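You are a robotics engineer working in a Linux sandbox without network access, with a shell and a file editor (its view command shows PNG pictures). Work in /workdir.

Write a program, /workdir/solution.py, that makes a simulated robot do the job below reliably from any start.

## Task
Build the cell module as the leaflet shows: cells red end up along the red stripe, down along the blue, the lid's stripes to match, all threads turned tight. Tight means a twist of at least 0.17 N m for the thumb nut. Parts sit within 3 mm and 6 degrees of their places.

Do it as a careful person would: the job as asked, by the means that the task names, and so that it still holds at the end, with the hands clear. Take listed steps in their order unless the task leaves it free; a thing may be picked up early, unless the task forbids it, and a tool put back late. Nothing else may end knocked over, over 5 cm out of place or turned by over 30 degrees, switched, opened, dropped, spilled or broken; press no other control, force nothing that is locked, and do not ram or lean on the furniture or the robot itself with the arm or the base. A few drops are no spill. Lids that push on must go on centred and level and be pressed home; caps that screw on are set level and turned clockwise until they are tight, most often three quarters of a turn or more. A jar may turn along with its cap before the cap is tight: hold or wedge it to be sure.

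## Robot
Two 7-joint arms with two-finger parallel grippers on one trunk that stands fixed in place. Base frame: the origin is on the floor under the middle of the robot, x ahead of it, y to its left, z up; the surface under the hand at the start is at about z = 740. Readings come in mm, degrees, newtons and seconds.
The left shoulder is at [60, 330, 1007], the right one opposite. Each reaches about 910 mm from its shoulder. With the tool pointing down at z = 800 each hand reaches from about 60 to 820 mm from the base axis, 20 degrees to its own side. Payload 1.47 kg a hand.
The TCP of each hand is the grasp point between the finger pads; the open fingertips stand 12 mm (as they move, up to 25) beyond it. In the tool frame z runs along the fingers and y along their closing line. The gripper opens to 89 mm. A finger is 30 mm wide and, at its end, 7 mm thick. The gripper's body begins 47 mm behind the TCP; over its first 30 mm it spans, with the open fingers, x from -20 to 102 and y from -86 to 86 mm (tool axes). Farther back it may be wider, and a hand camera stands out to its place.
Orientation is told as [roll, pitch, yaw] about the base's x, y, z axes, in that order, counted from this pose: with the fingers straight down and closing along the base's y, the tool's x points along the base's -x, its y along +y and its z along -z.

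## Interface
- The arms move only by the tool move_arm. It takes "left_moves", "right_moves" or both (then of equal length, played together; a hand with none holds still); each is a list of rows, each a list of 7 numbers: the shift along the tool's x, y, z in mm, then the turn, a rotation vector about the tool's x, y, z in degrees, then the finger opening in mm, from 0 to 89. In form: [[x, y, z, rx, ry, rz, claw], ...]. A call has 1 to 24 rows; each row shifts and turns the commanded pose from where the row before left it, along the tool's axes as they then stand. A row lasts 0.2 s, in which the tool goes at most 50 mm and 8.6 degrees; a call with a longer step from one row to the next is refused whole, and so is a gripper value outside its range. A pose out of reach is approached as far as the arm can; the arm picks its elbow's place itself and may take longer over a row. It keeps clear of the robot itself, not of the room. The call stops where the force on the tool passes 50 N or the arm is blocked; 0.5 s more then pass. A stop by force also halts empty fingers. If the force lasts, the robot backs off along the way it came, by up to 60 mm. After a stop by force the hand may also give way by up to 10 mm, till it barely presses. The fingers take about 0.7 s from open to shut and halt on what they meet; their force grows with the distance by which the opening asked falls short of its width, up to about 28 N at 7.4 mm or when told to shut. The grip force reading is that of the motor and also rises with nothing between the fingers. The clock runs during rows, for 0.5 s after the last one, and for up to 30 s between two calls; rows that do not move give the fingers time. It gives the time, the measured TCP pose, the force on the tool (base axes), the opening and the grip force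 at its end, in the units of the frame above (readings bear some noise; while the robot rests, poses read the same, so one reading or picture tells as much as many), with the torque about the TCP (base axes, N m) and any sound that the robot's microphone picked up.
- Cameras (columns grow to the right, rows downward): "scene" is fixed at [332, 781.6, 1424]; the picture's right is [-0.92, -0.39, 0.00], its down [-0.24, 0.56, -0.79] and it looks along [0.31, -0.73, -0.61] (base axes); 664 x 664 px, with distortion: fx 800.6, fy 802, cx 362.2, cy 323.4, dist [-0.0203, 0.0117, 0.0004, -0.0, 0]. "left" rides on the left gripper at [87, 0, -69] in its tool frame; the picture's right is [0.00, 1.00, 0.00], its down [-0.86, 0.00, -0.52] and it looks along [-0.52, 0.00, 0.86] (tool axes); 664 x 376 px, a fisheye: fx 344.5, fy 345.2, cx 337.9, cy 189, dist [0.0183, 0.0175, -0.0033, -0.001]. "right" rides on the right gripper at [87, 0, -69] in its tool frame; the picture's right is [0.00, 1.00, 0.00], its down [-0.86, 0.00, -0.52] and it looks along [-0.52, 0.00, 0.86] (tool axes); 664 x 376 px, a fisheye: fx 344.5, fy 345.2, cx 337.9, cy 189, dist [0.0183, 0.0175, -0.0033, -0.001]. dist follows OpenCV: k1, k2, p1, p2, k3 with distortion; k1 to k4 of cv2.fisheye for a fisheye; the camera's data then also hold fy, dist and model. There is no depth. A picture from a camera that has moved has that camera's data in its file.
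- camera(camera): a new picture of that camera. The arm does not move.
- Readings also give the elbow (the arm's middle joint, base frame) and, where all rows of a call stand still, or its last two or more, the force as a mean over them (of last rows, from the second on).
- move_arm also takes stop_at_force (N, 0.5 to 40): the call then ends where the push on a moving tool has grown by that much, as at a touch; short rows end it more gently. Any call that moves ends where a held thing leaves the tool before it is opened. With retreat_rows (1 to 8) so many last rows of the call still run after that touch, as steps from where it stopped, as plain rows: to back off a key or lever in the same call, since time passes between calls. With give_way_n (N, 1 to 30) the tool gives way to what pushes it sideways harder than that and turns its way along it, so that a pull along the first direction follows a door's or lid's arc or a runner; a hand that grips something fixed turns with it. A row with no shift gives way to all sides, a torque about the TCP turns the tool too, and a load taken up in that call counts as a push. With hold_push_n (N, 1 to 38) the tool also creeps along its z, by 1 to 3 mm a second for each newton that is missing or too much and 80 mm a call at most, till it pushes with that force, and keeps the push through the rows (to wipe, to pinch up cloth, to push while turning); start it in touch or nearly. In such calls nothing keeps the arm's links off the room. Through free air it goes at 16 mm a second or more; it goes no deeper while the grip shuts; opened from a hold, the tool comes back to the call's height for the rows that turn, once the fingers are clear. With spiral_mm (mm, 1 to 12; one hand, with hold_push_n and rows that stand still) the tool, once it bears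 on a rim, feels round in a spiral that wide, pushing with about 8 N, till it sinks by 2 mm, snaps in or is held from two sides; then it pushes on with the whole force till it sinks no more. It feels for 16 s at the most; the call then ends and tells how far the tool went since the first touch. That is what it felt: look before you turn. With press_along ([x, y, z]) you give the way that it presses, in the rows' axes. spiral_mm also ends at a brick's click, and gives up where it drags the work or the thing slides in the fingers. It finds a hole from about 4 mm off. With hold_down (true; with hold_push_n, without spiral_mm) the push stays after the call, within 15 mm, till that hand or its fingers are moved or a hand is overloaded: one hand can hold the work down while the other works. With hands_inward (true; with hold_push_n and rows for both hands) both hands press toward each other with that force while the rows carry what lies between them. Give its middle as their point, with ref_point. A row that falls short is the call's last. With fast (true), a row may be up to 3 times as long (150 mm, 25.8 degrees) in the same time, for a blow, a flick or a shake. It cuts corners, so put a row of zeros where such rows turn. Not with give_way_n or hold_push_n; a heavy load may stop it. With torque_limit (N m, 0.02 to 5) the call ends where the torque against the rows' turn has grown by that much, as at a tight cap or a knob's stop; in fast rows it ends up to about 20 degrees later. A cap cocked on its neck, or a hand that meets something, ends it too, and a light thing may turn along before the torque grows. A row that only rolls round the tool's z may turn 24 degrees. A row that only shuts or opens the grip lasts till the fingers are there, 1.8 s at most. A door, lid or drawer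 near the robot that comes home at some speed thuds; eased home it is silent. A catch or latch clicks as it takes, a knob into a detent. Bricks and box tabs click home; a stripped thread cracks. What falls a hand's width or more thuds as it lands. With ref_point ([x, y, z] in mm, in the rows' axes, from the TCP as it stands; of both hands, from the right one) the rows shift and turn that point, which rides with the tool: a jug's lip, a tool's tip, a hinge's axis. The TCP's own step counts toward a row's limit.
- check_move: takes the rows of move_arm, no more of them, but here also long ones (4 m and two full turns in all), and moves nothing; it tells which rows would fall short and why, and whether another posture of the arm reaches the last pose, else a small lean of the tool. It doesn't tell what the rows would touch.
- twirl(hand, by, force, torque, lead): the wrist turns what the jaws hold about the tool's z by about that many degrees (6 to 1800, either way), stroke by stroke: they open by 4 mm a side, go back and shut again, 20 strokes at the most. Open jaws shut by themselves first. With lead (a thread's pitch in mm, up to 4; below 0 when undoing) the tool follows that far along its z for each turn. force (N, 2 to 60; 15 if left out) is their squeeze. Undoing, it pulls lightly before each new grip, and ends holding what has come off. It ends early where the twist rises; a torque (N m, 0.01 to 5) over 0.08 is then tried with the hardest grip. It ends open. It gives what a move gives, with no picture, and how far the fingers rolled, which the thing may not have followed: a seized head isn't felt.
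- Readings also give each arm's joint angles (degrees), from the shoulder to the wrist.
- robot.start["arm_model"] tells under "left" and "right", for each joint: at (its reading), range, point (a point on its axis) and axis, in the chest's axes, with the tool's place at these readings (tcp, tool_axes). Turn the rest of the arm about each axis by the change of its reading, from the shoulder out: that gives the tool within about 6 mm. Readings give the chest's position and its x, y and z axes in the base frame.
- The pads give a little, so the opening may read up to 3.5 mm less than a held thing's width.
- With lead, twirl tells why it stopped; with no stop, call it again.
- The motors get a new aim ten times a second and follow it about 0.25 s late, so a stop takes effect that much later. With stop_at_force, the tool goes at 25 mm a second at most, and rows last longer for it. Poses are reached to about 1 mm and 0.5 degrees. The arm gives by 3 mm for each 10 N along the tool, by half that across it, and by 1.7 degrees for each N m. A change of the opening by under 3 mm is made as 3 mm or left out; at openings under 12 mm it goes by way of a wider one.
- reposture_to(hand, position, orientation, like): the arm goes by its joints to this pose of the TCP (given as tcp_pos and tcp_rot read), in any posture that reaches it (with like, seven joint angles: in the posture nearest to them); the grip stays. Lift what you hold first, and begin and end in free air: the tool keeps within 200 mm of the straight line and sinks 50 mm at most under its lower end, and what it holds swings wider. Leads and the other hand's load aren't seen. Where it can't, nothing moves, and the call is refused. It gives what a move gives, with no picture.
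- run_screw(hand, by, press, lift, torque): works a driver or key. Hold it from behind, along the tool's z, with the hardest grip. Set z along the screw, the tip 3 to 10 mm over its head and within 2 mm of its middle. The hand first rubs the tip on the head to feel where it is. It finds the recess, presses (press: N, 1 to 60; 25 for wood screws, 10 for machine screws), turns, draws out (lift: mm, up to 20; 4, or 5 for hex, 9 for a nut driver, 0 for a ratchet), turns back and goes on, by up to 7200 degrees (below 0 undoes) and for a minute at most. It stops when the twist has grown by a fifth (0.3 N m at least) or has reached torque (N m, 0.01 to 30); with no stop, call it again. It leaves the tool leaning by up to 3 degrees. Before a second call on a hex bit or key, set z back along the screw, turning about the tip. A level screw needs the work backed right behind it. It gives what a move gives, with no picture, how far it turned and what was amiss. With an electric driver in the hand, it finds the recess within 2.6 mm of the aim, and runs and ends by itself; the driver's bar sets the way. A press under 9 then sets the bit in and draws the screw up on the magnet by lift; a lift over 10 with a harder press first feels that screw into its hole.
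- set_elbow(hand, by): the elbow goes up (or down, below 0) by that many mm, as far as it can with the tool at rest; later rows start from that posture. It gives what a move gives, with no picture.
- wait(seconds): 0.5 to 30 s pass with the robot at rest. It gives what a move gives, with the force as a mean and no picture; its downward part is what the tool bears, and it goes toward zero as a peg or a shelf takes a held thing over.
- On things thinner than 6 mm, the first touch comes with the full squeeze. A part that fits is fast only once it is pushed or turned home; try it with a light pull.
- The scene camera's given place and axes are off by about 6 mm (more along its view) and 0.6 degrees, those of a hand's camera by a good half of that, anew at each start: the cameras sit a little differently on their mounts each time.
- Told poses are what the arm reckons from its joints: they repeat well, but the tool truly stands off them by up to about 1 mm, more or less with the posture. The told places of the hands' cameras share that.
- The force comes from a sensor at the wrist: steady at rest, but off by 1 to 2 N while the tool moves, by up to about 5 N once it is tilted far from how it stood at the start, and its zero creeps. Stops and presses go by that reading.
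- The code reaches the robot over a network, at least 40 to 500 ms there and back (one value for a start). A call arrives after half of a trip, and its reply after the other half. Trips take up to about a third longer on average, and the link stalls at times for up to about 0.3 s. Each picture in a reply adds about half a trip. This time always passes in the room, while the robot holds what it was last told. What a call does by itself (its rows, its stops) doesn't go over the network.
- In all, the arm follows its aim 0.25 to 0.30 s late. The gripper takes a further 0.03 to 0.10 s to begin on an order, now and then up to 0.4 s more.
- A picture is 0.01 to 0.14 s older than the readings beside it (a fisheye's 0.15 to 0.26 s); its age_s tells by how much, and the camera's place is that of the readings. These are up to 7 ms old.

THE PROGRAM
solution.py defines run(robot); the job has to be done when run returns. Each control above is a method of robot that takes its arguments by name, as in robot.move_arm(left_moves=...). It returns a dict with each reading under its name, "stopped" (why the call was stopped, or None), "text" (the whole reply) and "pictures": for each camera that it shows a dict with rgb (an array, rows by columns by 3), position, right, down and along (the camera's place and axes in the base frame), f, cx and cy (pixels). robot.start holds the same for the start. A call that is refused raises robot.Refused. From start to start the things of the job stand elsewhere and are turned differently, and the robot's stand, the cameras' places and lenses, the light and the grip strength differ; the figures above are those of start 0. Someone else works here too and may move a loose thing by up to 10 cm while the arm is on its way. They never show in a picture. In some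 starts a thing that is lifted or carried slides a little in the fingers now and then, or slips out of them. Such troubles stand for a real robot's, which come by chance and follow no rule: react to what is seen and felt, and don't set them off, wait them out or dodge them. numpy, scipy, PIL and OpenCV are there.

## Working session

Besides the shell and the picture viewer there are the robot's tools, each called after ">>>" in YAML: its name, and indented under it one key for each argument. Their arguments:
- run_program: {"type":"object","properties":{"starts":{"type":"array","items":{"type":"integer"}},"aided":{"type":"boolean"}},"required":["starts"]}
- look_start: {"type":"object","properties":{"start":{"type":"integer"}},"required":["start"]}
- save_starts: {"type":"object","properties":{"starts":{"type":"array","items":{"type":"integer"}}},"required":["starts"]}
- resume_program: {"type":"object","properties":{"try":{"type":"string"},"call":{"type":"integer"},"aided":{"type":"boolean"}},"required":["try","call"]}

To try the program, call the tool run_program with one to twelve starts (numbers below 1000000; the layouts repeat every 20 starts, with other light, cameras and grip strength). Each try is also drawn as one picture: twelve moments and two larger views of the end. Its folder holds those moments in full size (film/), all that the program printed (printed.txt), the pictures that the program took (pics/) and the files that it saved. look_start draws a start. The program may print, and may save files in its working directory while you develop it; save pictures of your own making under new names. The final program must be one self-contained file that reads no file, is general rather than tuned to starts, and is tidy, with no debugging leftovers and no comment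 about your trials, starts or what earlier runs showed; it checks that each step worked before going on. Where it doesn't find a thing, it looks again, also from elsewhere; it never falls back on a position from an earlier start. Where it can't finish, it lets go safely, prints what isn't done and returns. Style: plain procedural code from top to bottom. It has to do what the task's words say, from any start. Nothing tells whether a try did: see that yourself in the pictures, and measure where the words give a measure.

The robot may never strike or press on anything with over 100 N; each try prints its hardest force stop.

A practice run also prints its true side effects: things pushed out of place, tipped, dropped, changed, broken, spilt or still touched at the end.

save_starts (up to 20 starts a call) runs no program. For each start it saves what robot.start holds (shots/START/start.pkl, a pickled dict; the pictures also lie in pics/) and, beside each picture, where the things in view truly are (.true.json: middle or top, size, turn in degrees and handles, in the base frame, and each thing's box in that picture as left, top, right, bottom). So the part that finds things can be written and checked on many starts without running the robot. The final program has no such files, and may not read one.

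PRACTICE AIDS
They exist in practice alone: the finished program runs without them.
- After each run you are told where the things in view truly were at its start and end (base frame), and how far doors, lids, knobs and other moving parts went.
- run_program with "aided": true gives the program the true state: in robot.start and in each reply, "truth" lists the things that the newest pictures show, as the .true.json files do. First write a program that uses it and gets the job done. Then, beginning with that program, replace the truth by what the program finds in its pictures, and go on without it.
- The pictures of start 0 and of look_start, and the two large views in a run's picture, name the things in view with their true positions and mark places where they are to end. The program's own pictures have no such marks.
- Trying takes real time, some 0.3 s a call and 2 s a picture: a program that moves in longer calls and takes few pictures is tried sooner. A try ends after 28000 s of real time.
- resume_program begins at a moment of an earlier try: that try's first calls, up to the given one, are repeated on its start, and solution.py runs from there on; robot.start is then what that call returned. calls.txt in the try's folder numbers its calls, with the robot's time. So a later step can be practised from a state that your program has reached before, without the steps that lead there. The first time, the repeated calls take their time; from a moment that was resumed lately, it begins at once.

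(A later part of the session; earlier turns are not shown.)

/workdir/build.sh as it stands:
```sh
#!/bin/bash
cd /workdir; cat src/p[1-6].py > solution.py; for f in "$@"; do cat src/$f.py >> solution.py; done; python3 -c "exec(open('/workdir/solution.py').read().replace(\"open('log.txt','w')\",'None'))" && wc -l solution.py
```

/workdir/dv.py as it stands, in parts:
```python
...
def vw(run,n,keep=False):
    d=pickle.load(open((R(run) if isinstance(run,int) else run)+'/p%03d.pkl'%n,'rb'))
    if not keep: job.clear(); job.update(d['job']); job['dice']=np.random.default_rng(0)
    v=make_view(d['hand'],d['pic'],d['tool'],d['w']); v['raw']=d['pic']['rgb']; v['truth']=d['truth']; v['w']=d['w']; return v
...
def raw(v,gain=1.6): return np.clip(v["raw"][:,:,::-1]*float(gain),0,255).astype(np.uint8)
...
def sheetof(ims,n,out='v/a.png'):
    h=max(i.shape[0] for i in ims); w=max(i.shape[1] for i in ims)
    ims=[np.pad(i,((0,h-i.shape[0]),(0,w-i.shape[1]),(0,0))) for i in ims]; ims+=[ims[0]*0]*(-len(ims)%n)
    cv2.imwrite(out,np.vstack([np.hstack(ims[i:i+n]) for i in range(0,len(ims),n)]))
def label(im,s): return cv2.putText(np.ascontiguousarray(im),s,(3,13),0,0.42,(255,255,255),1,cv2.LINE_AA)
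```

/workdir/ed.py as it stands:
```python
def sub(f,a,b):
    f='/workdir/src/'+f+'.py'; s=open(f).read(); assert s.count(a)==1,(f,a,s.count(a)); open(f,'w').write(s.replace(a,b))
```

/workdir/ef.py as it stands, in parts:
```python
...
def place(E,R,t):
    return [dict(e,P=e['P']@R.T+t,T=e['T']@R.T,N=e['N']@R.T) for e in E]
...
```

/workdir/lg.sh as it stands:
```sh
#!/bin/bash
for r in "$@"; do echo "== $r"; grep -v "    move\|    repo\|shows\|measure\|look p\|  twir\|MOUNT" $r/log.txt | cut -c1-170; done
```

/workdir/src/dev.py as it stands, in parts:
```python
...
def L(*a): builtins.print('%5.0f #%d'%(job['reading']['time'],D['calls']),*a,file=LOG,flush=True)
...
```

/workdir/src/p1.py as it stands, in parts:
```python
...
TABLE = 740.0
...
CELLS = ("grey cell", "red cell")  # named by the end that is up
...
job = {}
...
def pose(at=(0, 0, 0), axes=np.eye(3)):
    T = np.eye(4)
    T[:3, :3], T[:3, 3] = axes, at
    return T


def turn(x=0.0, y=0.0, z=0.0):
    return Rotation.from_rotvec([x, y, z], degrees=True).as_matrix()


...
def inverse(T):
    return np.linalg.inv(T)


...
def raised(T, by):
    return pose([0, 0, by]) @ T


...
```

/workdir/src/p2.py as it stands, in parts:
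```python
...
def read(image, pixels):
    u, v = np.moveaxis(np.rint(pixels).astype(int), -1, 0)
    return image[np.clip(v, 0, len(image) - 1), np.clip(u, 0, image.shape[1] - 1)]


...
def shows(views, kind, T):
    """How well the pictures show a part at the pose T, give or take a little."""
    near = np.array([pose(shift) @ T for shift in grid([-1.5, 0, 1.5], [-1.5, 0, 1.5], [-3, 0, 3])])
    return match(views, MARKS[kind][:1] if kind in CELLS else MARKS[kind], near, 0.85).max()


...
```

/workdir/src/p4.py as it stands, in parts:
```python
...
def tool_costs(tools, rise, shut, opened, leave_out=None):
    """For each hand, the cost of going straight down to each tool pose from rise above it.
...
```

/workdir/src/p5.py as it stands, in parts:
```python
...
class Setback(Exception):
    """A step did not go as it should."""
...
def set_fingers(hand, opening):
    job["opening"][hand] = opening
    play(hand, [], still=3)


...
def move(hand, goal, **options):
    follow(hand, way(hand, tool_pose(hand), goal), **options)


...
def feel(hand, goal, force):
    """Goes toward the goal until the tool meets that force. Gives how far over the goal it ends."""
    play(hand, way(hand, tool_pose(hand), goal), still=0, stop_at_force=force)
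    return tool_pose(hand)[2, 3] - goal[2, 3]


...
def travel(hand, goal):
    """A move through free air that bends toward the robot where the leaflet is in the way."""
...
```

```bash
cd /workdir && grep -n "" runs/028_start228/log.txt | sed -n '/TAKE red cell  left \[645.8/,/SEARCH board 13/p' | cut -c1-200 | head -80; cat dv.py
```

```text
202:  325 #167 TAKE red cell  left [645.8 361.5 743. ] tilt 0 cost 8 (18.4, 31, 24)
203:  330 #168     move l 16  [643.6 362.1 918.5] yaw 165 tilt 0.2 w 69.9 F [-0.1  0.7  0.5] j3 -23  
204:  330 #169   look p43 {'red cell': '4', 'lid': '1', 'nut': '2'}
205:  330 #169   shows p43 red cell [648.8 358.5 743. ] 1.00
206:  330 #169   measure p43 red cell [649. 359. 743.  -0.  -0.   0.] [48] 
207:  331 #170     move l 4  [645.6 359.7 867.7] yaw 165 tilt 0.2 w 31.3 F [0.1 0.7 0.6] j3 -22  
208:  335 #171     move l 4 {'stop_a': 4} [646.2 360.  813.9] yaw 165 tilt 0.2 w 31.3 F [0.2 1.  0.6] j3 -20  
209:  335 #172   measure p44 red cell [648.2 359.2 741.1  -0.   -0.   -0. ] [48, 48] 
210:  336 #173     move l 3  [645.2 360.1 812.1] yaw 165 tilt 0.3 w 31.3 F [-0.1  1.1  0.5] j3 -20  
211:  338 #174     move l 3  [645.2 360.1 812.1] yaw 165 tilt 0.4 w 18.4 F [-0.3  1.   0.6] j3 -20  
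212:  340 #175     move l 5  [645.4 360.  918.8] yaw 165 tilt 0.3 w 18.4 F [0.2 0.8 0. ] j3 -22  
213:  342 #176     move l 11  [568.4  -2.  917.7] yaw 165 tilt 0.1 w 18.4 F [0.  1.  0.1] j3 -12  
214:  342 #177   measure p45 red cell [571.6  -2.1 846.6   0.1  -0.   -0.3] [40] 
215:  342 #177   measure p45 frame [600.   31.5 739.2  -0.    0.   -0.3] [120] 
216:  344 #178     move l 3  [569.5  -2.3 918.7] yaw 165 tilt 0.1 w 18.4 F [-0.1  0.6 -0.1] j3 -12  
217:  347 #179     move l 4 {'stop_a': 5} [570.1  -2.2 866.5] yaw 165 tilt 0.1 w 0.0 F [0.1 0.5 1. ] j3 -12 the held thing left the tool; the  
218:  347 #179 PRINT setback: stopped in row 2 (left hand): the held thing left the tool; the commanded pose is now the measured one
219:  347 #179 RECOVER
220:  348 #180     move l 3  [569.9  -2.1 866.9] yaw 165 tilt 0.1 w 8.1 F [0.  0.9 0.5] j3 -12  
221:  350 #181     move l 1 {'stop_a': 15} [570.1  -2.  888.2] yaw 165 tilt 0.1 w 8.1 F [-0.1  0.7  0.2] j3 -12  
222:  351 #182     move l 3  [570.1  -2.  887.9] yaw 165 tilt 0.1 w 8.1 F [0.  1.1 0.5] j3 -12  
223:  351 #182 SEARCH red cell 1 [569.9  -2.1 866.9]
224:  355 #183     move l 14  [563.4 -31.6 968.9] yaw 77 tilt 0.1 w 88.3 F [0.2 0.8 0.5] j3 4  
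225:  355 #184   strays p46 [[575.0, 4.0]] {'red cell': '3', 'lid': '1', 'nut': '2'}
226:  355 #184 INSPECT red cell [574.6   3.5 755. ]
227:  358 #185     move l 12  [519.4  -8.4 882.6] yaw 12 tilt 9.9 w 88.3 F [0.1 0.9 0.5] j3 13  
228:  361 #187     move l 12  [587.9  23.1 891.3] yaw 58 tilt 19.6 w 88.3 F [0.4 0.9 0.7] j3 11  
229:  365 #189     move l 12  [587.  -50.9 883.4] yaw 103 tilt 9.8 w 88.3 F [0.7 0.5 0.3] j3 -5  
230:  369 #191     move l 15  [629.1  15.9 882. ] yaw -168 tilt 9.9 w 88.3 F [0.1 0.9 0.6] j3 -14  
231:  372 #193     move l 12  [561.9 -16.6 891.7] yaw -123 tilt 19.9 w 88.3 F [-0.1  0.8  0.2] j3 -37  
232:  376 #195     move l 12  [562.7  58.3 882.7] yaw -78 tilt 10.0 w 88.3 F [0.1 1.  0.7] j3 -37  
233:  376 #196   shows p52 board [600.   31.5 746.2] 0.12
234:  376 #196   shows p52 grey cell [626.8  -3.2 746.2] 1.00
235:  376 #196   shows p52 grey cell [626.9  19.8 746.2] 1.00
236:  376 #196   shows p52 grey cell [627.   42.8 746.2] 1.00
237:  376 #196   shows p52 grey cell [627.1  65.8 746.2] 1.00
238:  376 #196   LOCATE p52 6 red cell [573.5  -3.2 778.8] tilt 0 yaw -132 score 0.74  0.7s
239:  376 #196   inspected {'red cell': '3', 'lid': '1', 'nut': '2'} built 5
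240:  376 #196 TAKE red cell  left [536.8 262.7 743. ] tilt 0 cost 10 (18.4, 31, 24)
241:  380 #197     move l 8  [535.1 265.4 917.7] yaw -90 tilt 0.2 w 69.7 F [0.2 0.7 0.4] j3 -49  
242:  380 #198   look p53 {'red cell': '3', 'lid': '1', 'nut': '2'}
243:  380 #198   shows p53 red cell [536.4 262.2 743. ] 1.00
244:  380 #198   measure p53 red cell [536.4 262.3 743.   -0.   -0.    0. ] [48] 
245:  382 #199     move l 4  [537.  265.6 867.8] yaw -90 tilt 0.2 w 30.5 F [0.  0.8 0.4] j3 -46  
246:  385 #200     move l 4 {'stop_a': 4} [536.9 265.3 813.8] yaw -90 tilt 0.2 w 30.5 F [0.3 0.7 0.5] j3 -44  
247:  385 #201   measure p54 red cell [536.4 263.9 746.3  -0.   -0.   -0. ] [48, 48] 
248:  387 #202     move l 3  [536.1 266.4 816.9] yaw -90 tilt 0.4 w 30.5 F [0.4 0.9 0.6] j3 -44  
249:  388 #203     move l 3  [535.9 266.7 816.8] yaw -90 tilt 0.2 w 30.5 F [0.3 0.6 0.6] j3 -44  
250:  390 #204     move l 3  [535.9 266.7 816.9] yaw -90 tilt 0.2 w 18.4 F [0.1 0.7 0.6] j3 -44  
251:  391 #205     move l 5  [536.5 267.2 918.7] yaw -90 tilt 0.2 w 18.4 F [ 0.1  0.8 -0.1] j3 -50  
252:  394 #206     move l 8  [572.8  22.2 917.9] yaw -90 tilt 0.2 w 18.4 F [0.1 0.9 0.1] j3 -37  
253:  394 #207   measure p55 red cell [573.6  19.2 847.1  -0.2   0.2  -0.3] [42] 
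254:  394 #207   measure p55 frame [600.1  31.8 739.2  -0.    0.   -0.2] [121] 
255:  395 #208     move l 3  [573.1  23.7 917.9] yaw -90 tilt 0.5 w 18.4 F [-0.1  0.7  0.1] j3 -37  
256:  399 #209     move l 4 {'stop_a': 5} [572.9  22.9 841.7] yaw -90 tilt 0.3 w 18.4 F [0.2 1.  0.1] j3 -34  
257:  401 #210     move l 1 {'stop_a': 8} [573.2  22.3 818. ] yaw -90 tilt 0.4 w 18.4 F [-0.1  0.6  1.4] j3 -35 the force on the tool changed by a 
258:  401 #210   LETGO short 1.3
259:  403 #211     move l 3  [573.3  22.7 817.7] yaw -90 tilt 0.4 w 24.3 F [0.3 0.8 0.3] j3 -35  
260:  405 #212     move l 1 {'stop_a': 6} [572.9  22.7 848. ] yaw -90 tilt 0.4 w 24.3 F [0.3 0.9 0.2] j3 -36  
261:  406 #213     move l 4  [573.5  22.4 919.6] yaw -90 tilt 0.4 w 60.5 F [0.1 0.7 0.3] j3 -38  
262:  406 #214   look p56 {'red cell': '2', 'lid': '1', 'nut': '2'}
263:  406 #214   shows p56 red cell [573.1  20.4 746.2] 1.00
264:  406 #214   measure p56 frame [599.9  31.7 739.2  -0.    0.   -0.1] [109] 
265:  406 #214 SEARCH board 13 [599.9  31.7 739.2]
import glob,pickle,time,sys
for f in sorted(glob.glob('/workdir/src/p[1-9].py')): exec(compile(open(f).read(),f,'exec'))
np.set_printoptions(suppress=True,linewidth=200,precision=1)
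def R(n): return sorted(glob.glob('/workdir/runs/%03d_*'%n))[0]
def vec(T): return np.r_[T[:3,3],Rotation.from_matrix(T[:3,:3]).as_rotvec(degrees=True)]
def vw(run,n,keep=False):
    d=pickle.load(open((R(run) if isinstance(run,int) else run)+'/p%03d.pkl'%n,'rb'))
    if not keep: job.clear(); job.update(d['job']); job['dice']=np.random.default_rng(0)
    v=make_view(d['hand'],d['pic'],d['tool'],d['w']); v['raw']=d['pic']['rgb']; v['truth']=d['truth']; v['w']=d['w']; return v
PAL={0:(255,0,255),WOOD:(90,140,190),GREEN:(0,200,0),RED:(0,0,255),BLUE:(255,60,0),YELLOW:(0,255,255),SLATE:(130,110,90),WHITE:(255,255,255),DARK:(30,30,30)}
def paint(v):
    im=np.zeros(v['classes'].shape+(3,),np.uint8)
    for k,c in PAL.items(): im[v['classes']==k]=c
    return im
def raw(v,gain=1.6): return np.clip(v["raw"][:,:,::-1]*float(gain),0,255).astype(np.uint8)
COL=[(0,255,0),(255,0,255),(0,255,255),(0,128,255),(255,255,0)]
def crop(v,c,half,sc,pts=(),cls=False,gain=1.6):
    im=paint(v) if cls else raw(v,gain)
    c=project(v,np.array(c,float)) if len(c)==3 else np.array(c,float); M=np.array([[sc,0,sc*(half-c[0])],[0,sc,sc*(half-c[1])]],float)
    im=cv2.warpAffine(im,M,(int(2*half*sc),int(2*half*sc)),flags=cv2.INTER_NEAREST if cls else cv2.INTER_CUBIC)
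    for i,P in enumerate(pts):
        for p in (project(v,P) if P.shape[-1]==3 else P): cv2.circle(im,tuple(np.rint(M@np.r_[p,1]).astype(int).tolist()),1,COL[i%5],-1)
    return im
def over(v,T,shapes,c,half,sc,w=2,**k):
    pts=[[],[]]
    for s in shapes:
        pts[0]+= [carry(T,e[0]) for e in edges_of(s,carry(inverse(T),v['eye'][None,:3,3])[0])]; pts[1].append(find_edges(v,T,s,w)[1])
    return crop(v,carry(T,[c])[0],half,sc,[np.concatenate(p) for p in pts],**k)
def sheetof(ims,n,out='v/a.png'):
    h=max(i.shape[0] for i in ims); w=max(i.shape[1] for i in ims)
    ims=[np.pad(i,((0,h-i.shape[0]),(0,w-i.shape[1]),(0,0))) for i in ims]; ims+=[ims[0]*0]*(-len(ims)%n)
    cv2.imwrite(out,np.vstack([np.hstack(ims[i:i+n]) for i in range(0,len(ims),n)]))
def label(im,s): return cv2.putText(np.ascontiguousarray(im),s,(3,13),0,0.42,(255,255,255),1,cv2.LINE_AA)
```

```bash
cd /workdir && sed -n '/TAKE grey cell  left \[527.6/,/SEARCH grey cell/p' runs/028_start230/log.txt | cut -c1-200 | head -80
```

```text
  196 #89 TAKE grey cell  left [527.6 261.8 743. ] tilt 0 cost 13 (18.4, 31, 24)
  199 #90     move l 8  [527.1 258.6 918.8] yaw 90 tilt 0.2 w 69.9 F [ 0.   0.2 -0.2] j3 -14  
  199 #91   look p25 {'grey cell': '2', 'red cell': '4', 'lid': '1', 'nut': '2'}
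  199 #91   shows p25 grey cell [530.2 262.5 743. ] 1.00
  199 #91   measure p25 grey cell [530.  262.4 743.    0.    0.   -0. ] [39] 
  202 #92     move l 4  [530.4 259.3 867.4] yaw 90 tilt 0.1 w 31.2 F [-0.1  0.2 -0.1] j3 -14  
  205 #93     move l 4 {'stop_a': 4} [530.1 259.3 814.3] yaw 90 tilt 0.1 w 31.2 F [ 0.   0.1 -0.1] j3 -16  
  205 #94   measure p26 grey cell [530.1 261.2 745.8   0.    0.    0. ] [40, 40] 
  207 #95     move l 3  [530.1 258.5 816.4] yaw 90 tilt 0.4 w 31.2 F [-0.1  0.3 -0.3] j3 -16  
  209 #96     move l 3  [530.1 258.6 816.4] yaw 90 tilt 0.4 w 18.2 F [-0.2  0.2  0. ] j3 -16  
  211 #97     move l 5  [530.1 258.3 918.6] yaw 90 tilt 0.4 w 17.9 F [-0.1  0.2 -0.7] j3 -16  
  214 #98     move l 8  [575.8  14.8 916.9] yaw 91 tilt 0.3 w 17.9 F [ 0.3  0.3 -0.7] j3 -8  
  214 #99   measure p27 grey cell [575.4  17.5 842.4   0.1   0.    0.7] [7] 
  214 #99   SLID
  214 #99 PRINT setback: the grey cell has slid in the fingers
  214 #99 RECOVER
  216 #100     move l 1 {'stop_a': 15} [575.9  15.2 928.2] yaw 91 tilt 0.3 w 17.9 F [-0.2  0.4 -0.8] j3 -8  
  217 #101     move l 3  [575.9  15.1 928. ] yaw 91 tilt 0.3 w 17.9 F [-0.3  0.3 -0.7] j3 -8  
  217 #101 PUT [ 340.  -160.   739.3] part tilt 0
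  223 #102     move l 24  [ 339.5 -157.3  919.3] yaw -90 tilt 0.4 w 17.9 F [-0.4  0.2 -0.8] j3 -25  
  224 #103     move l 1  [ 339.8 -157.   918.8] yaw -90 tilt 0.4 w 17.9 F [-0.4  0.4 -0.7] j3 -25  
  225 #104     move l 3  [ 339.9 -157.6  880. ] yaw -90 tilt 0.4 w 17.9 F [-0.3  0.2 -0.7] j3 -24  
  229 #105     move l 4 {'stop_a': 4} [ 339.7 -156.5  830. ] yaw -90 tilt 0.6 w 17.9 F [-0.3  0.2 -0.7] j3 -24  
  230 #106     move l 1 {'stop_a': 1.5} [ 340.  -157.5  826.2] yaw -90 tilt 0.5 w 17.9 F [-0.2  0.2  0. ] j3 -24 the force on the tool changed by a 
  230 #106 PRINT setback: the grey cell could not be set down
  230 #106 RECOVER
  232 #107     move l 1 {'stop_a': 15} [ 339.8 -157.2  856.1] yaw -90 tilt 0.5 w 17.9 F [-0.2  0.3 -0.6] j3 -25  
  234 #108     move l 4  [ 340.2 -157.5  928.2] yaw -90 tilt 0.5 w 17.9 F [ 0.   0.2 -0.7] j3 -26  
  234 #108 PUT [ 340.  -160.   739.3] part tilt 0
  240 #109     move l 24  [ 339.8 -162.9  918.6] yaw 90 tilt 0.2 w 17.9 F [ 0.   0.1 -0.8] j3 0  
  241 #110     move l 1  [ 339.7 -162.9  918.5] yaw 90 tilt 0.1 w 17.9 F [-0.2  0.3 -0.7] j3 0  
  242 #111     move l 3  [ 340.  -162.7  880. ] yaw 90 tilt 0.6 w 17.9 F [-0.2  0.3 -0.7] j3 1  
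  246 #112     move l 4 {'stop_a': 4} [ 340.  -162.5  829.9] yaw 90 tilt 0.7 w 17.9 F [-0.3  0.3 -0.6] j3 -1  
  247 #113     move l 1 {'stop_a': 1.5} [ 340.2 -162.8  826. ] yaw 90 tilt 0.5 w 17.9 F [-0.3  0.7  0.3] j3 -1 the force on the tool changed by a 
  247 #113 PRINT setback: the grey cell could not be set down
  247 #113 RECOVER
  249 #114     move l 1 {'stop_a': 15} [ 340.2 -162.8  856.8] yaw 90 tilt 0.6 w 17.9 F [-0.1  0.2 -0.8] j3 -1  
  251 #115     move l 4  [ 340.3 -162.5  927.7] yaw 90 tilt 0.3 w 17.9 F [-0.1  0.3 -0.7] j3 -0  
  251 #115 PUT [400.  100.  739.3] part tilt 0
  254 #116     move l 9  [399.7  97.  917.8] yaw 90 tilt 0.2 w 17.9 F [ 0.   0.4 -0.8] j3 -10  
  255 #117     move l 3  [400.2  97.5 880.5] yaw 90 tilt 0.3 w 17.9 F [-0.2  0.1 -0.7] j3 -10  
  258 #118     move l 4 {'stop_a': 4} [399.6  97.5 830. ] yaw 90 tilt 0.8 w 17.9 F [-0.2  0.3 -0.7] j3 -10  
  260 #119     move l 1 {'stop_a': 1.5} [399.6  97.4 826. ] yaw 90 tilt 0.8 w 17.9 F [-0.3  0.4  0.2] j3 -9 the force on the tool changed by a 
  260 #119 PRINT setback: the grey cell could not be set down
  260 #119 RECOVER
  262 #120     move l 1 {'stop_a': 15} [399.8  97.2 855.8] yaw 90 tilt 0.7 w 17.9 F [-0.2  0.5 -0.7] j3 -9  
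  264 #121     move l 4  [399.8  97.4 928.1] yaw 90 tilt 0.7 w 17.9 F [-0.3  0.2 -0.9] j3 -8  
  264 #121 PUT [400.  100.  739.3] part tilt 0
  270 #122     move l 24  [399.7 102.  919. ] yaw -90 tilt 0.6 w 17.9 F [-0.2  0.2 -0.8] j3 6  
  271 #123     move l 1  [399.7 101.9 919.1] yaw -90 tilt 0.6 w 17.9 F [-0.4  0.3 -0.8] j3 6  
  272 #124     move l 3  [400.2 103.1 879.7] yaw -90 tilt 0.4 w 17.9 F [-0.2  0.2 -0.8] j3 7  
  276 #125     move l 4 {'stop_a': 4} [400.1 102.7 829.2] yaw -90 tilt 0.4 w 17.9 F [-0.1  0.2 -0.8] j3 7  
  277 #126     move l 1 {'stop_a': 1.5} [400.5 102.3 825.8] yaw -90 tilt 0.4 w 17.9 F [-0.3  0.2 -0.1] j3 7 the force on the tool changed by a 
  277 #126 PRINT setback: the grey cell could not be set down
  277 #126 RECOVER
  279 #127     move l 1 {'stop_a': 15} [399.5 102.6 855.9] yaw -90 tilt 0.4 w 17.9 F [-0.1  0.2 -0.8] j3 7  
  281 #128     move l 4  [400.6 101.7 927.8] yaw -90 tilt 0.4 w 17.9 F [-0.2  0.2 -0.7] j3 7  
  281 #128 PUT [ 340.  -160.   739.3] part tilt 0
  287 #129     move l 24  [356.2 -82.9 921.8] yaw 79 tilt 0.4 w 17.9 F [-0.3  0.  -0.7] j3 20  
  290 #130     move l 12  [ 337.4 -160.1  918.9] yaw 0 tilt 0.2 w 17.9 F [-0.4  0.3 -0.9] j3 27  
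  291 #131     move l 3  [ 337.3 -159.4  879. ] yaw -0 tilt 0.7 w 0.0 F [-0.1  0.3 -0.4] j3 27 the held thing left the tool; the  
  291 #131 PRINT setback: stopped in row 3 (left hand): the held thing left the tool; the commanded pose is now the measured one
  291 #131 RECOVER
  293 #132     move l 3  [ 337.4 -159.4  879.1] yaw -0 tilt 0.6 w 8.0 F [-0.2  0.1 -0.3] j3 27  
  294 #133     move l 1 {'stop_a': 15} [ 337.4 -159.1  889.1] yaw -0 tilt 0.6 w 8.0 F [-0.2  0.  -0.5] j3 27  
  296 #134     move l 3  [ 337.4 -159.2  888.8] yaw -0 tilt 0.6 w 8.0 F [-0.3  0.  -0.5] j3 27  
  296 #134 SEARCH grey cell 1 [ 337.4 -159.4  879.1]
```

View /workdir/runs/028_start231/film.png

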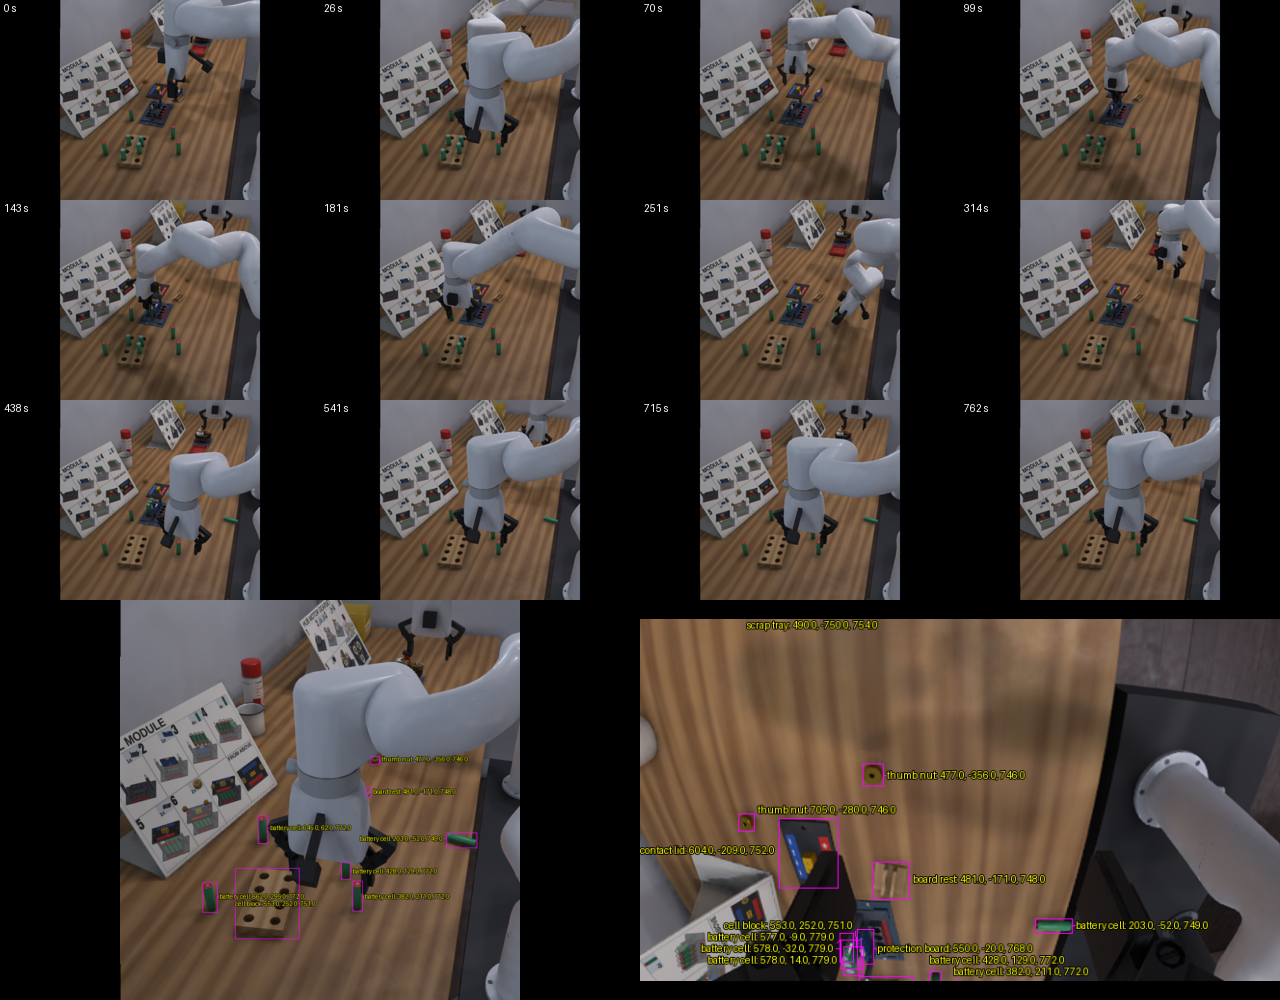

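```bash
cd /workdir && cat > t1.py <<'E'
exec(open('dv.py').read())
ims=[]
for n in (41,42,43,44,46,47): 
    v=vw('runs/028_start231',n); ims.append(label(cv2.resize(raw(v,1.3),None,fx=.75,fy=.75),'231 p%d'%n))
v=vw('runs/028_start230',27); ims.append(label(cv2.resize(raw(v,1.3),None,fx=.75,fy=.75),'230 p27'))
v=vw('runs/028_start230',26); ims.append(label(cv2.resize(raw(v,1.3),None,fx=.75,fy=.75),'230 p26'))
v=vw('runs/028_start228',49); ims.append(label(cv2.resize(raw(v,1.3),None,fx=.75,fy=.75),'228 p49'))
sheetof(ims,3)
E
python3 t1.py
```

```text
(no output)
```

View /workdir/v/a.png

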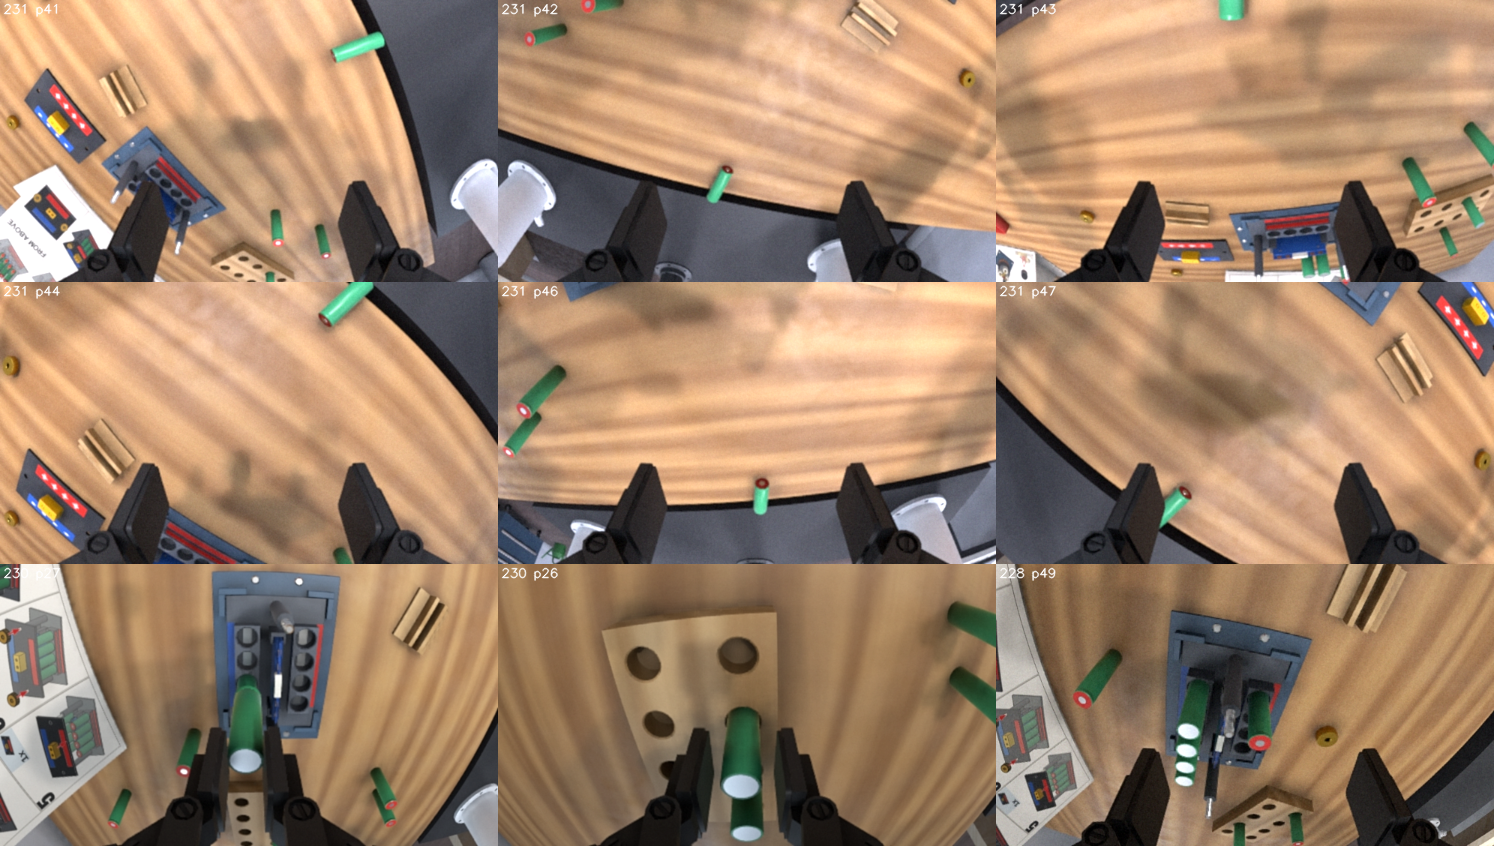

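```bash
cd /workdir && cat src/drop.py src/conf.py mk.sh ed.py; cat src/flip.py; grep -n "on_bench" src/p*.py; ./lg.sh runs/028_start237 | cut -c1-150 | grep -v strays | head -90
```

```text
# harness: let one kind of part fall on its way, and stop once that kind is built in
_gtk=get_to_know
def get_to_know():
    _gtk()
    D['dice']=np.random.default_rng(int(abs(job['frame']['left'][:2,3]).sum()*1000))
    if DROP in('lid','nut'):
        keep=known('board',*CELLS)
        job['fixtures']+=[(t['kind'],t['pose']) for t in keep]; forget(keep)
        job['built']=[(k,s) for k in ('board',*CELLS) for s in SEATS[k]]
_bi=build_in
def build_in(step,seat):
    kind,hand=step['thing']['kind'],step['hand']
    if kind in alike(DROP) and D.get('drops',0)<DROPS and (kind not in CELLS or D['dice'].random()<0.5):
        D['drops']=D.get('drops',0)+1
        job['aim']=job['frame'][hand]@seat@step['spin']@inverse(step['held'])
        ps=way(hand,tool_pose(hand),hover(job['aim'],TABLE+seat[2,3]-(22 if kind in('lid','nut') else 0)))
        k=int(len(ps)*D['dice'].uniform(*WHEN)); rows=[];here=tool_pose(hand)
        for i,T in enumerate(ps[:k+3]):
            st,here=inverse(here)@T,T
            rows.append([*map(float,st[:3,3]),*map(float,Rotation.from_matrix(st[:3,:3]).as_rotvec(degrees=True)),0. if i<k-2 else step['hold'][0]+10.])
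        for i in range(0,len(rows),24): job['reading']=job['robot'].move_arm(**{hand+'_moves':rows[i:i+24]})
        set_fingers(hand,step['hold'][0]+10.); set_fingers(hand,0)
        raise Setback('dropped by the harness')
    _bi(step,seat)
_und=undone
def undone():
    u=[k for k in _und() if k!='tightening']
    return u if any(k in alike(DROP) for k in u) else []
loose_nuts=lambda:[]
DROP='grey cell'; DROPS=3; WHEN=(0.5,1.25)
#!/bin/bash
# mk.sh kind drops lo hi
cd /workdir; echo "DROP='$1'; DROPS=$2; WHEN=($3,$4)" > src/conf.py; ./build.sh dev conf drop
def sub(f,a,b):
    f='/workdir/src/'+f+'.py'; s=open(f).read(); assert s.count(a)==1,(f,a,s.count(a)); open(f,'w').write(s.replace(a,b))


# harness: skip to the lid, then turn one nut upside down
_gtk=get_to_know
def get_to_know():
    _gtk()
    keep=known('board',*CELLS)
    job['fixtures']+=[(t['kind'],t['pose']) for t in keep]; forget(keep)
    job['built']=[(k,s) for k in ('board',*CELLS) for s in SEATS[k]]
_bo=bring_one
_note=note
def note(kind,T,hand):
    if kind=='nut' and D.get('exp') is not None:
        if T[:3,2]@D['exp'][:3,2]<0: T=T@upside_down(kind)
        job['things'].append({'kind':kind,'pose':T,'score':1,'doubt':np.inf,'askew':True,'hand':hand}); D['exp']=None
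    else: _note(kind,T,hand)
_pd=put_down
def put_down(step):
    _pd(step)
    if step['thing']['kind']=='nut':
        job['upset']=True
        if step['place'][2,2]<0.5 and not D.get('flipped'): D['exp']=step['place']; D['flipped']=True
def bring_one(kind):
    if kind=='nut' and not D.get('flipped') and D.get('n_flip',0)<3:
        D['n_flip']=D.get('n_flip',0)+1; t=min(known('nut'),key=lambda t:t['pose'][0,3]); inspect('nut',t['pose'][:3,3]); t=min(known('nut'),key=lambda t:t['pose'][0,3])
        t.update(askew=True,hand=job['hand'],pose=t['pose']@upside_down('nut'))
    _bo(kind)
src/p2.py:197:def on_bench(spots):
src/p2.py:247:    good = on_bench(spots) & ~within(frame, spots, -58, 58, 92)
src/p2.py:357:            if on_bench(spot[:2]) and stats[i, 4] * np.sum(((spot - view["eye"][:3, 3]) / view["focal"][0]) ** 2) > 100]
src/p6.py:15:                           for found in scan(views, "leaflet", upright(0, range(-45, 46, 3)), 8, on_bench, 2000)]
src/p6.py:17:                  for frame in scan([view], "frame", upright(0, range(0, 360, 4)), 3, on_bench, 2000)]
src/p6.py:139:        search(kind, sorted([frame[:3, 3], *spots[on_bench(spots[:, :2])]],
== runs/028_start237
   70 #31 KNOWN {'board': '1', 'grey cell': '3', 'red cell': '4', 'lid': '1', 'nut': '2'} [('leaflet', [875.0, -25.0, 6.0]), ('board rest', [567.0, -1
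   70 #31 TAKE board  right [ 567.  -186.8  743. ] tilt 0 cost 12 (6, 26, 16)
  113 #51   LETGO short 1.2
  118 #55 TAKE grey cell  left [702.8 282.8 743. ] tilt 5 cost 16 (18.4, 31, 24)
  156 #73   LETGO short 0.7
  162 #77 TAKE grey cell  left [705.6 320.1 743. ] tilt 0 cost 17 (18.4, 31, 24)
  190 #93   LETGO short 1.5
  194 #97 TAKE grey cell  left [754.2 269.8 743. ] tilt 0 cost 21 (18.4, 31, 24)
  221 #113   LETGO short 0.0
  226 #117 TAKE grey cell  left [762.9 350.6 743. ] tilt 5 cost 32 (18.4, 31, 24)
  254 #133   LETGO short 0.6
  259 #137 TAKE red cell  left [457.  330.5 743. ] tilt 0 cost 8 (18.4, 31, 24)
  286 #152   LETGO short 1.5
  291 #156 TAKE red cell  left [485.2  36.8 743. ] tilt 0 cost 14 (18.4, 31, 24)
  305 #164 RECOVER
  309 #167 SEARCH red cell 1 [481.8  41.  920.3]
  316 #170 INSPECT red cell [506.6  34.2 755. ]
  337 #182   LOCATE p45 6 red cell [507.5  36.6 748.3] tilt 90 yaw -4 score 0.84  0.7s
  337 #182   inspected {'red cell': '3*', 'lid': '1', 'nut': '2'} built 6
  337 #182   plan aside red cell [475.1  38.8 748.1] cost 64 1.2s
  337 #182 TAKE red cell ASKEW left [475.1  38.8 748.1] tilt 6 cost 64 (65, 80, 80)
  355 #192 RECOVER
  359 #195 SEARCH red cell 1 [507.6  37.7 883.5]
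  366 #198 INSPECT red cell [456.6  39.1 755. ]
  387 #210   LOCATE p52 6 red cell [456.5  41.4 748.2] tilt 90 yaw -2 score 0.85  0.7s
  387 #210   inspected {'red cell': '3*', 'lid': '1', 'nut': '2'} built 6
  387 #210   plan aside red cell [424.   42.8 748.2] cost 64 1.2s
  387 #210 TAKE red cell ASKEW left [424.   42.8 748.2] tilt 6 cost 64 (65, 80, 80)
  406 #221 PUT [511.4 -71.6 748.5] part tilt 90
  419 #226   LETGO short 1.3
  424 #229 SEARCH red cell 1 [511.4 -71.6 748.5]
  426 #231 INSPECT red cell [476.8 -71.8 755. ]
  447 #243   LOCATE p59 6 red cell [477.  -69.4 748. ] tilt 90 yaw -164 score 0.83  0.8s
  447 #243   inspected {'red cell': '3*', 'lid': '1', 'nut': '2'} built 6
  447 #243   plan aside red cell [508.2 -60.5 748. ] cost 18 1.0s
  447 #243 TAKE red cell ASKEW left [508.2 -60.5 748. ] tilt 55 cost 18 (18.4, 30, 30)
  466 #251 PUT [460.   80.  739.3] part tilt 0
  470 #252 RECOVER
  485 #258 SEARCH red cell 1 [449.6  19.7 906.6]
  492 #261 INSPECT red cell [522.   56.6 755. ]
  513 #273   LOCATE p66 6 red cell [524.2  59.9 748.2] tilt 90 yaw 105 score 0.84  0.8s
  513 #273   inspected {'red cell': '3*', 'lid': '1', 'nut': '2'} built 6
  513 #273   plan aside red cell [532.8  28.6 748.4] cost 29 1.4s
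  513 #273 TAKE red cell ASKEW left [532.8  28.6 748.4] tilt 46 cost 29 (18.4, 30, 30)
  537 #284 RECOVER
  542 #287 SEARCH red cell 1 [523.2  70.6 913.7]
  545 #289 INSPECT red cell [528.3  18.6 755. ]
  566 #301   LOCATE p73 6 red cell [528.5  20.3 748.3] tilt 90 yaw -69 score 0.85  0.7s
  566 #301   inspected {'red cell': '3*', 'lid': '1', 'nut': '2'} built 6
  566 #301   plan aside red cell [516.6  50.5 748.4] cost 42 1.1s
  566 #301 TAKE red cell ASKEW right [516.6  50.5 748.4] tilt 45 cost 42 (18.4, 30, 30)
  598 #315 PUT [440.  -60.  739.3] part tilt 0
  609 #319   LETGO short 0.0
  614 #322 SEARCH red cell 1 [440.  -60.  739.3]
  622 #325 INSPECT red cell [439.9 -60.8 743. ]
  643 #337   STANDS True
  643 #337   inspected {'red cell': '3', 'lid': '1', 'nut': '2'} built 6
  643 #337 TAKE red cell  right [438.5 -59.8 743. ] tilt 0 cost 14 (18.4, 31, 24)
  670 #352   LETGO short 1.5
  675 #356 TAKE red cell  left [757.3 311.8 743. ] tilt 5 cost 21 (18.4, 31, 24)
  708 #372   LETGO short 1.4
  713 #376 TAKE red cell  left [813.8 113.2 743. ] tilt 20 cost 47 (18.4, 31, 24)
  731 #386 RECOVER
  735 #389 SEARCH red cell 1 [737.5  94.6 923.4]
  744 #393 INSPECT red cell [803.3 -46.7 755. ]
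  769 #406   LOCATE p98 6 red cell [804.5 -52.3 748.4] tilt 89 yaw -147 score 0.83  0.7s
  769 #406   inspected {'red cell': '1*', 'lid': '1', 'nut': '2'} built 8
  769 #406   plan aside red cell [831.7 -34.6 748.1] cost 72 1.5s
  769 #406 TAKE red cell ASKEW left [831.7 -34.6 748.1] tilt 50 cost 72 (65, 80, 80)
  794 #417 PUT [483.  -23.  748.5] part tilt 90
  804 #421   LETGO short 1.4
  809 #424 SEARCH red cell 1 [483.  -23.  748.5]
  812 #426 INSPECT red cell [458.3  -4.5 755. ]
  832 #438   LOCATE p105 6 red cell [459.5  -2.1 748.7] tilt 91 yaw 135 score 0.85  0.7s
  832 #438   inspected {'red cell': '1*', 'lid': '1', 'nut': '2'} built 8
  832 #438   plan aside red cell [482.6 -24.9 749.2] cost 23 0.9s
  832 #438 TAKE red cell ASKEW right [482.6 -24.9 749.2] tilt 56 cost 23 (18.4, 30, 30)
  856 #449 PUT [460.  160.  739.3] part tilt 0
  872 #454   LETGO short 0.8
  877 #457 SEARCH red cell 1 [460.  160.  739.3]
  897 #463 INSPECT red cell [460.2 158.8 743. ]
  918 #475   STANDS True
  918 #475   inspected {'red cell': '1', 'lid': '1', 'nut': '2'} built 8
  925 #477 TAKE red cell  left [460.8 160.8 743. ] tilt 0 cost 23 (18.4, 31, 24)
  953 #493   LETGO short 1.0
  958 #497 TAKE lid  right [ 712.4 -216.5  740. ] tilt 5 cost 21 (16, 34, 26)
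  988 #513   LETGO short 1.7
  993 #517 TAKE nut  right [ 437.  -183.8  740. ] tilt 0 cost 11 (24, 40, 32)
 1035 #534   LETGO short -0.8
```

```bash
cd /workdir && python3 - <<'E'
import sys; sys.path.insert(0,'/workdir')
from ed import sub
sub('p6','''        job["built"] = [(k, seat) for k, seat in job["built"] if shows(views, k, job["frame"][hand] @ seat) > 0.3]
''','''        job["built"] = [(k, seat) for k, seat in job["built"]
                        if k not in CELLS or shows(views, k, job["frame"][hand] @ seat) > 0.3]
''')
sub('p6','''    """Sets the held part on the planned free place."""''','''    """Sets the held part on the planned free place; it may hang lower in the fingers than it was taken."""''')
sub('p6','''    move(hand, raised(goal, 20), stop_at_force=4)
    if feel(hand, raised(goal, -10), 1.5) > 25 or''','''    move(hand, raised(goal, 28), stop_at_force=4)
    if feel(hand, raised(goal, -10), 1.5) > 33 or''')
sub('p2','(spots[..., 0] > 220)','(spots[..., 0] > 150)')
sub('p6','job["attempts"] += 4','job["attempts"] += 9')
sub('p6','job["attempts"] += 5','job["attempts"] += 12')
sub('p6','job["attempts"] > 16','job["attempts"] > 36')
sub('p4','''cost = (0.03 * np.hypot(spots[:, 0] - 480, spots[:, 1]) + 200''','''cost = (0.03 * np.hypot(2 * spots[:, 0] - 1000, spots[:, 1]) + 200''')
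E
cat > src/edge.py <<'E'


# harness: let the first cell fall over near the table's edge
_bi=build_in
def build_in(step,seat):
    kind,hand=step['thing']['kind'],step['hand']
    if kind in CELLS and not D.get('drops'):
        D['drops']=1; dice=np.random.default_rng(int(abs(job['frame']['left'][:2,3]).sum()*1000))
        for _ in range(200):
            yaw=dice.uniform(-45,45)
            P=pose([dice.uniform(262,285),dice.uniform(-120,200),TABLE+9],turn(z=yaw)@turn(y=-35)@turn(z=dice.uniform(0,360)))
            g=P@inverse(step['held'])
            if tool_costs(g[None],110,18,60)[hand][0]<12: break
        L('EDGE',P[:3,3],yaw)
        job['aim']=g
        travel(hand,raised(g,110)); move(hand,g); set_fingers(hand,50); move(hand,raised(g,110)); set_fingers(hand,0)
        raise Setback('dropped by the harness')
    _bi(step,seat)
_und=undone
def undone():
    u=_und()
    return u if 'grey cell' in u else []
E
./build.sh dev edge
```

```text
1574 solution.py
```

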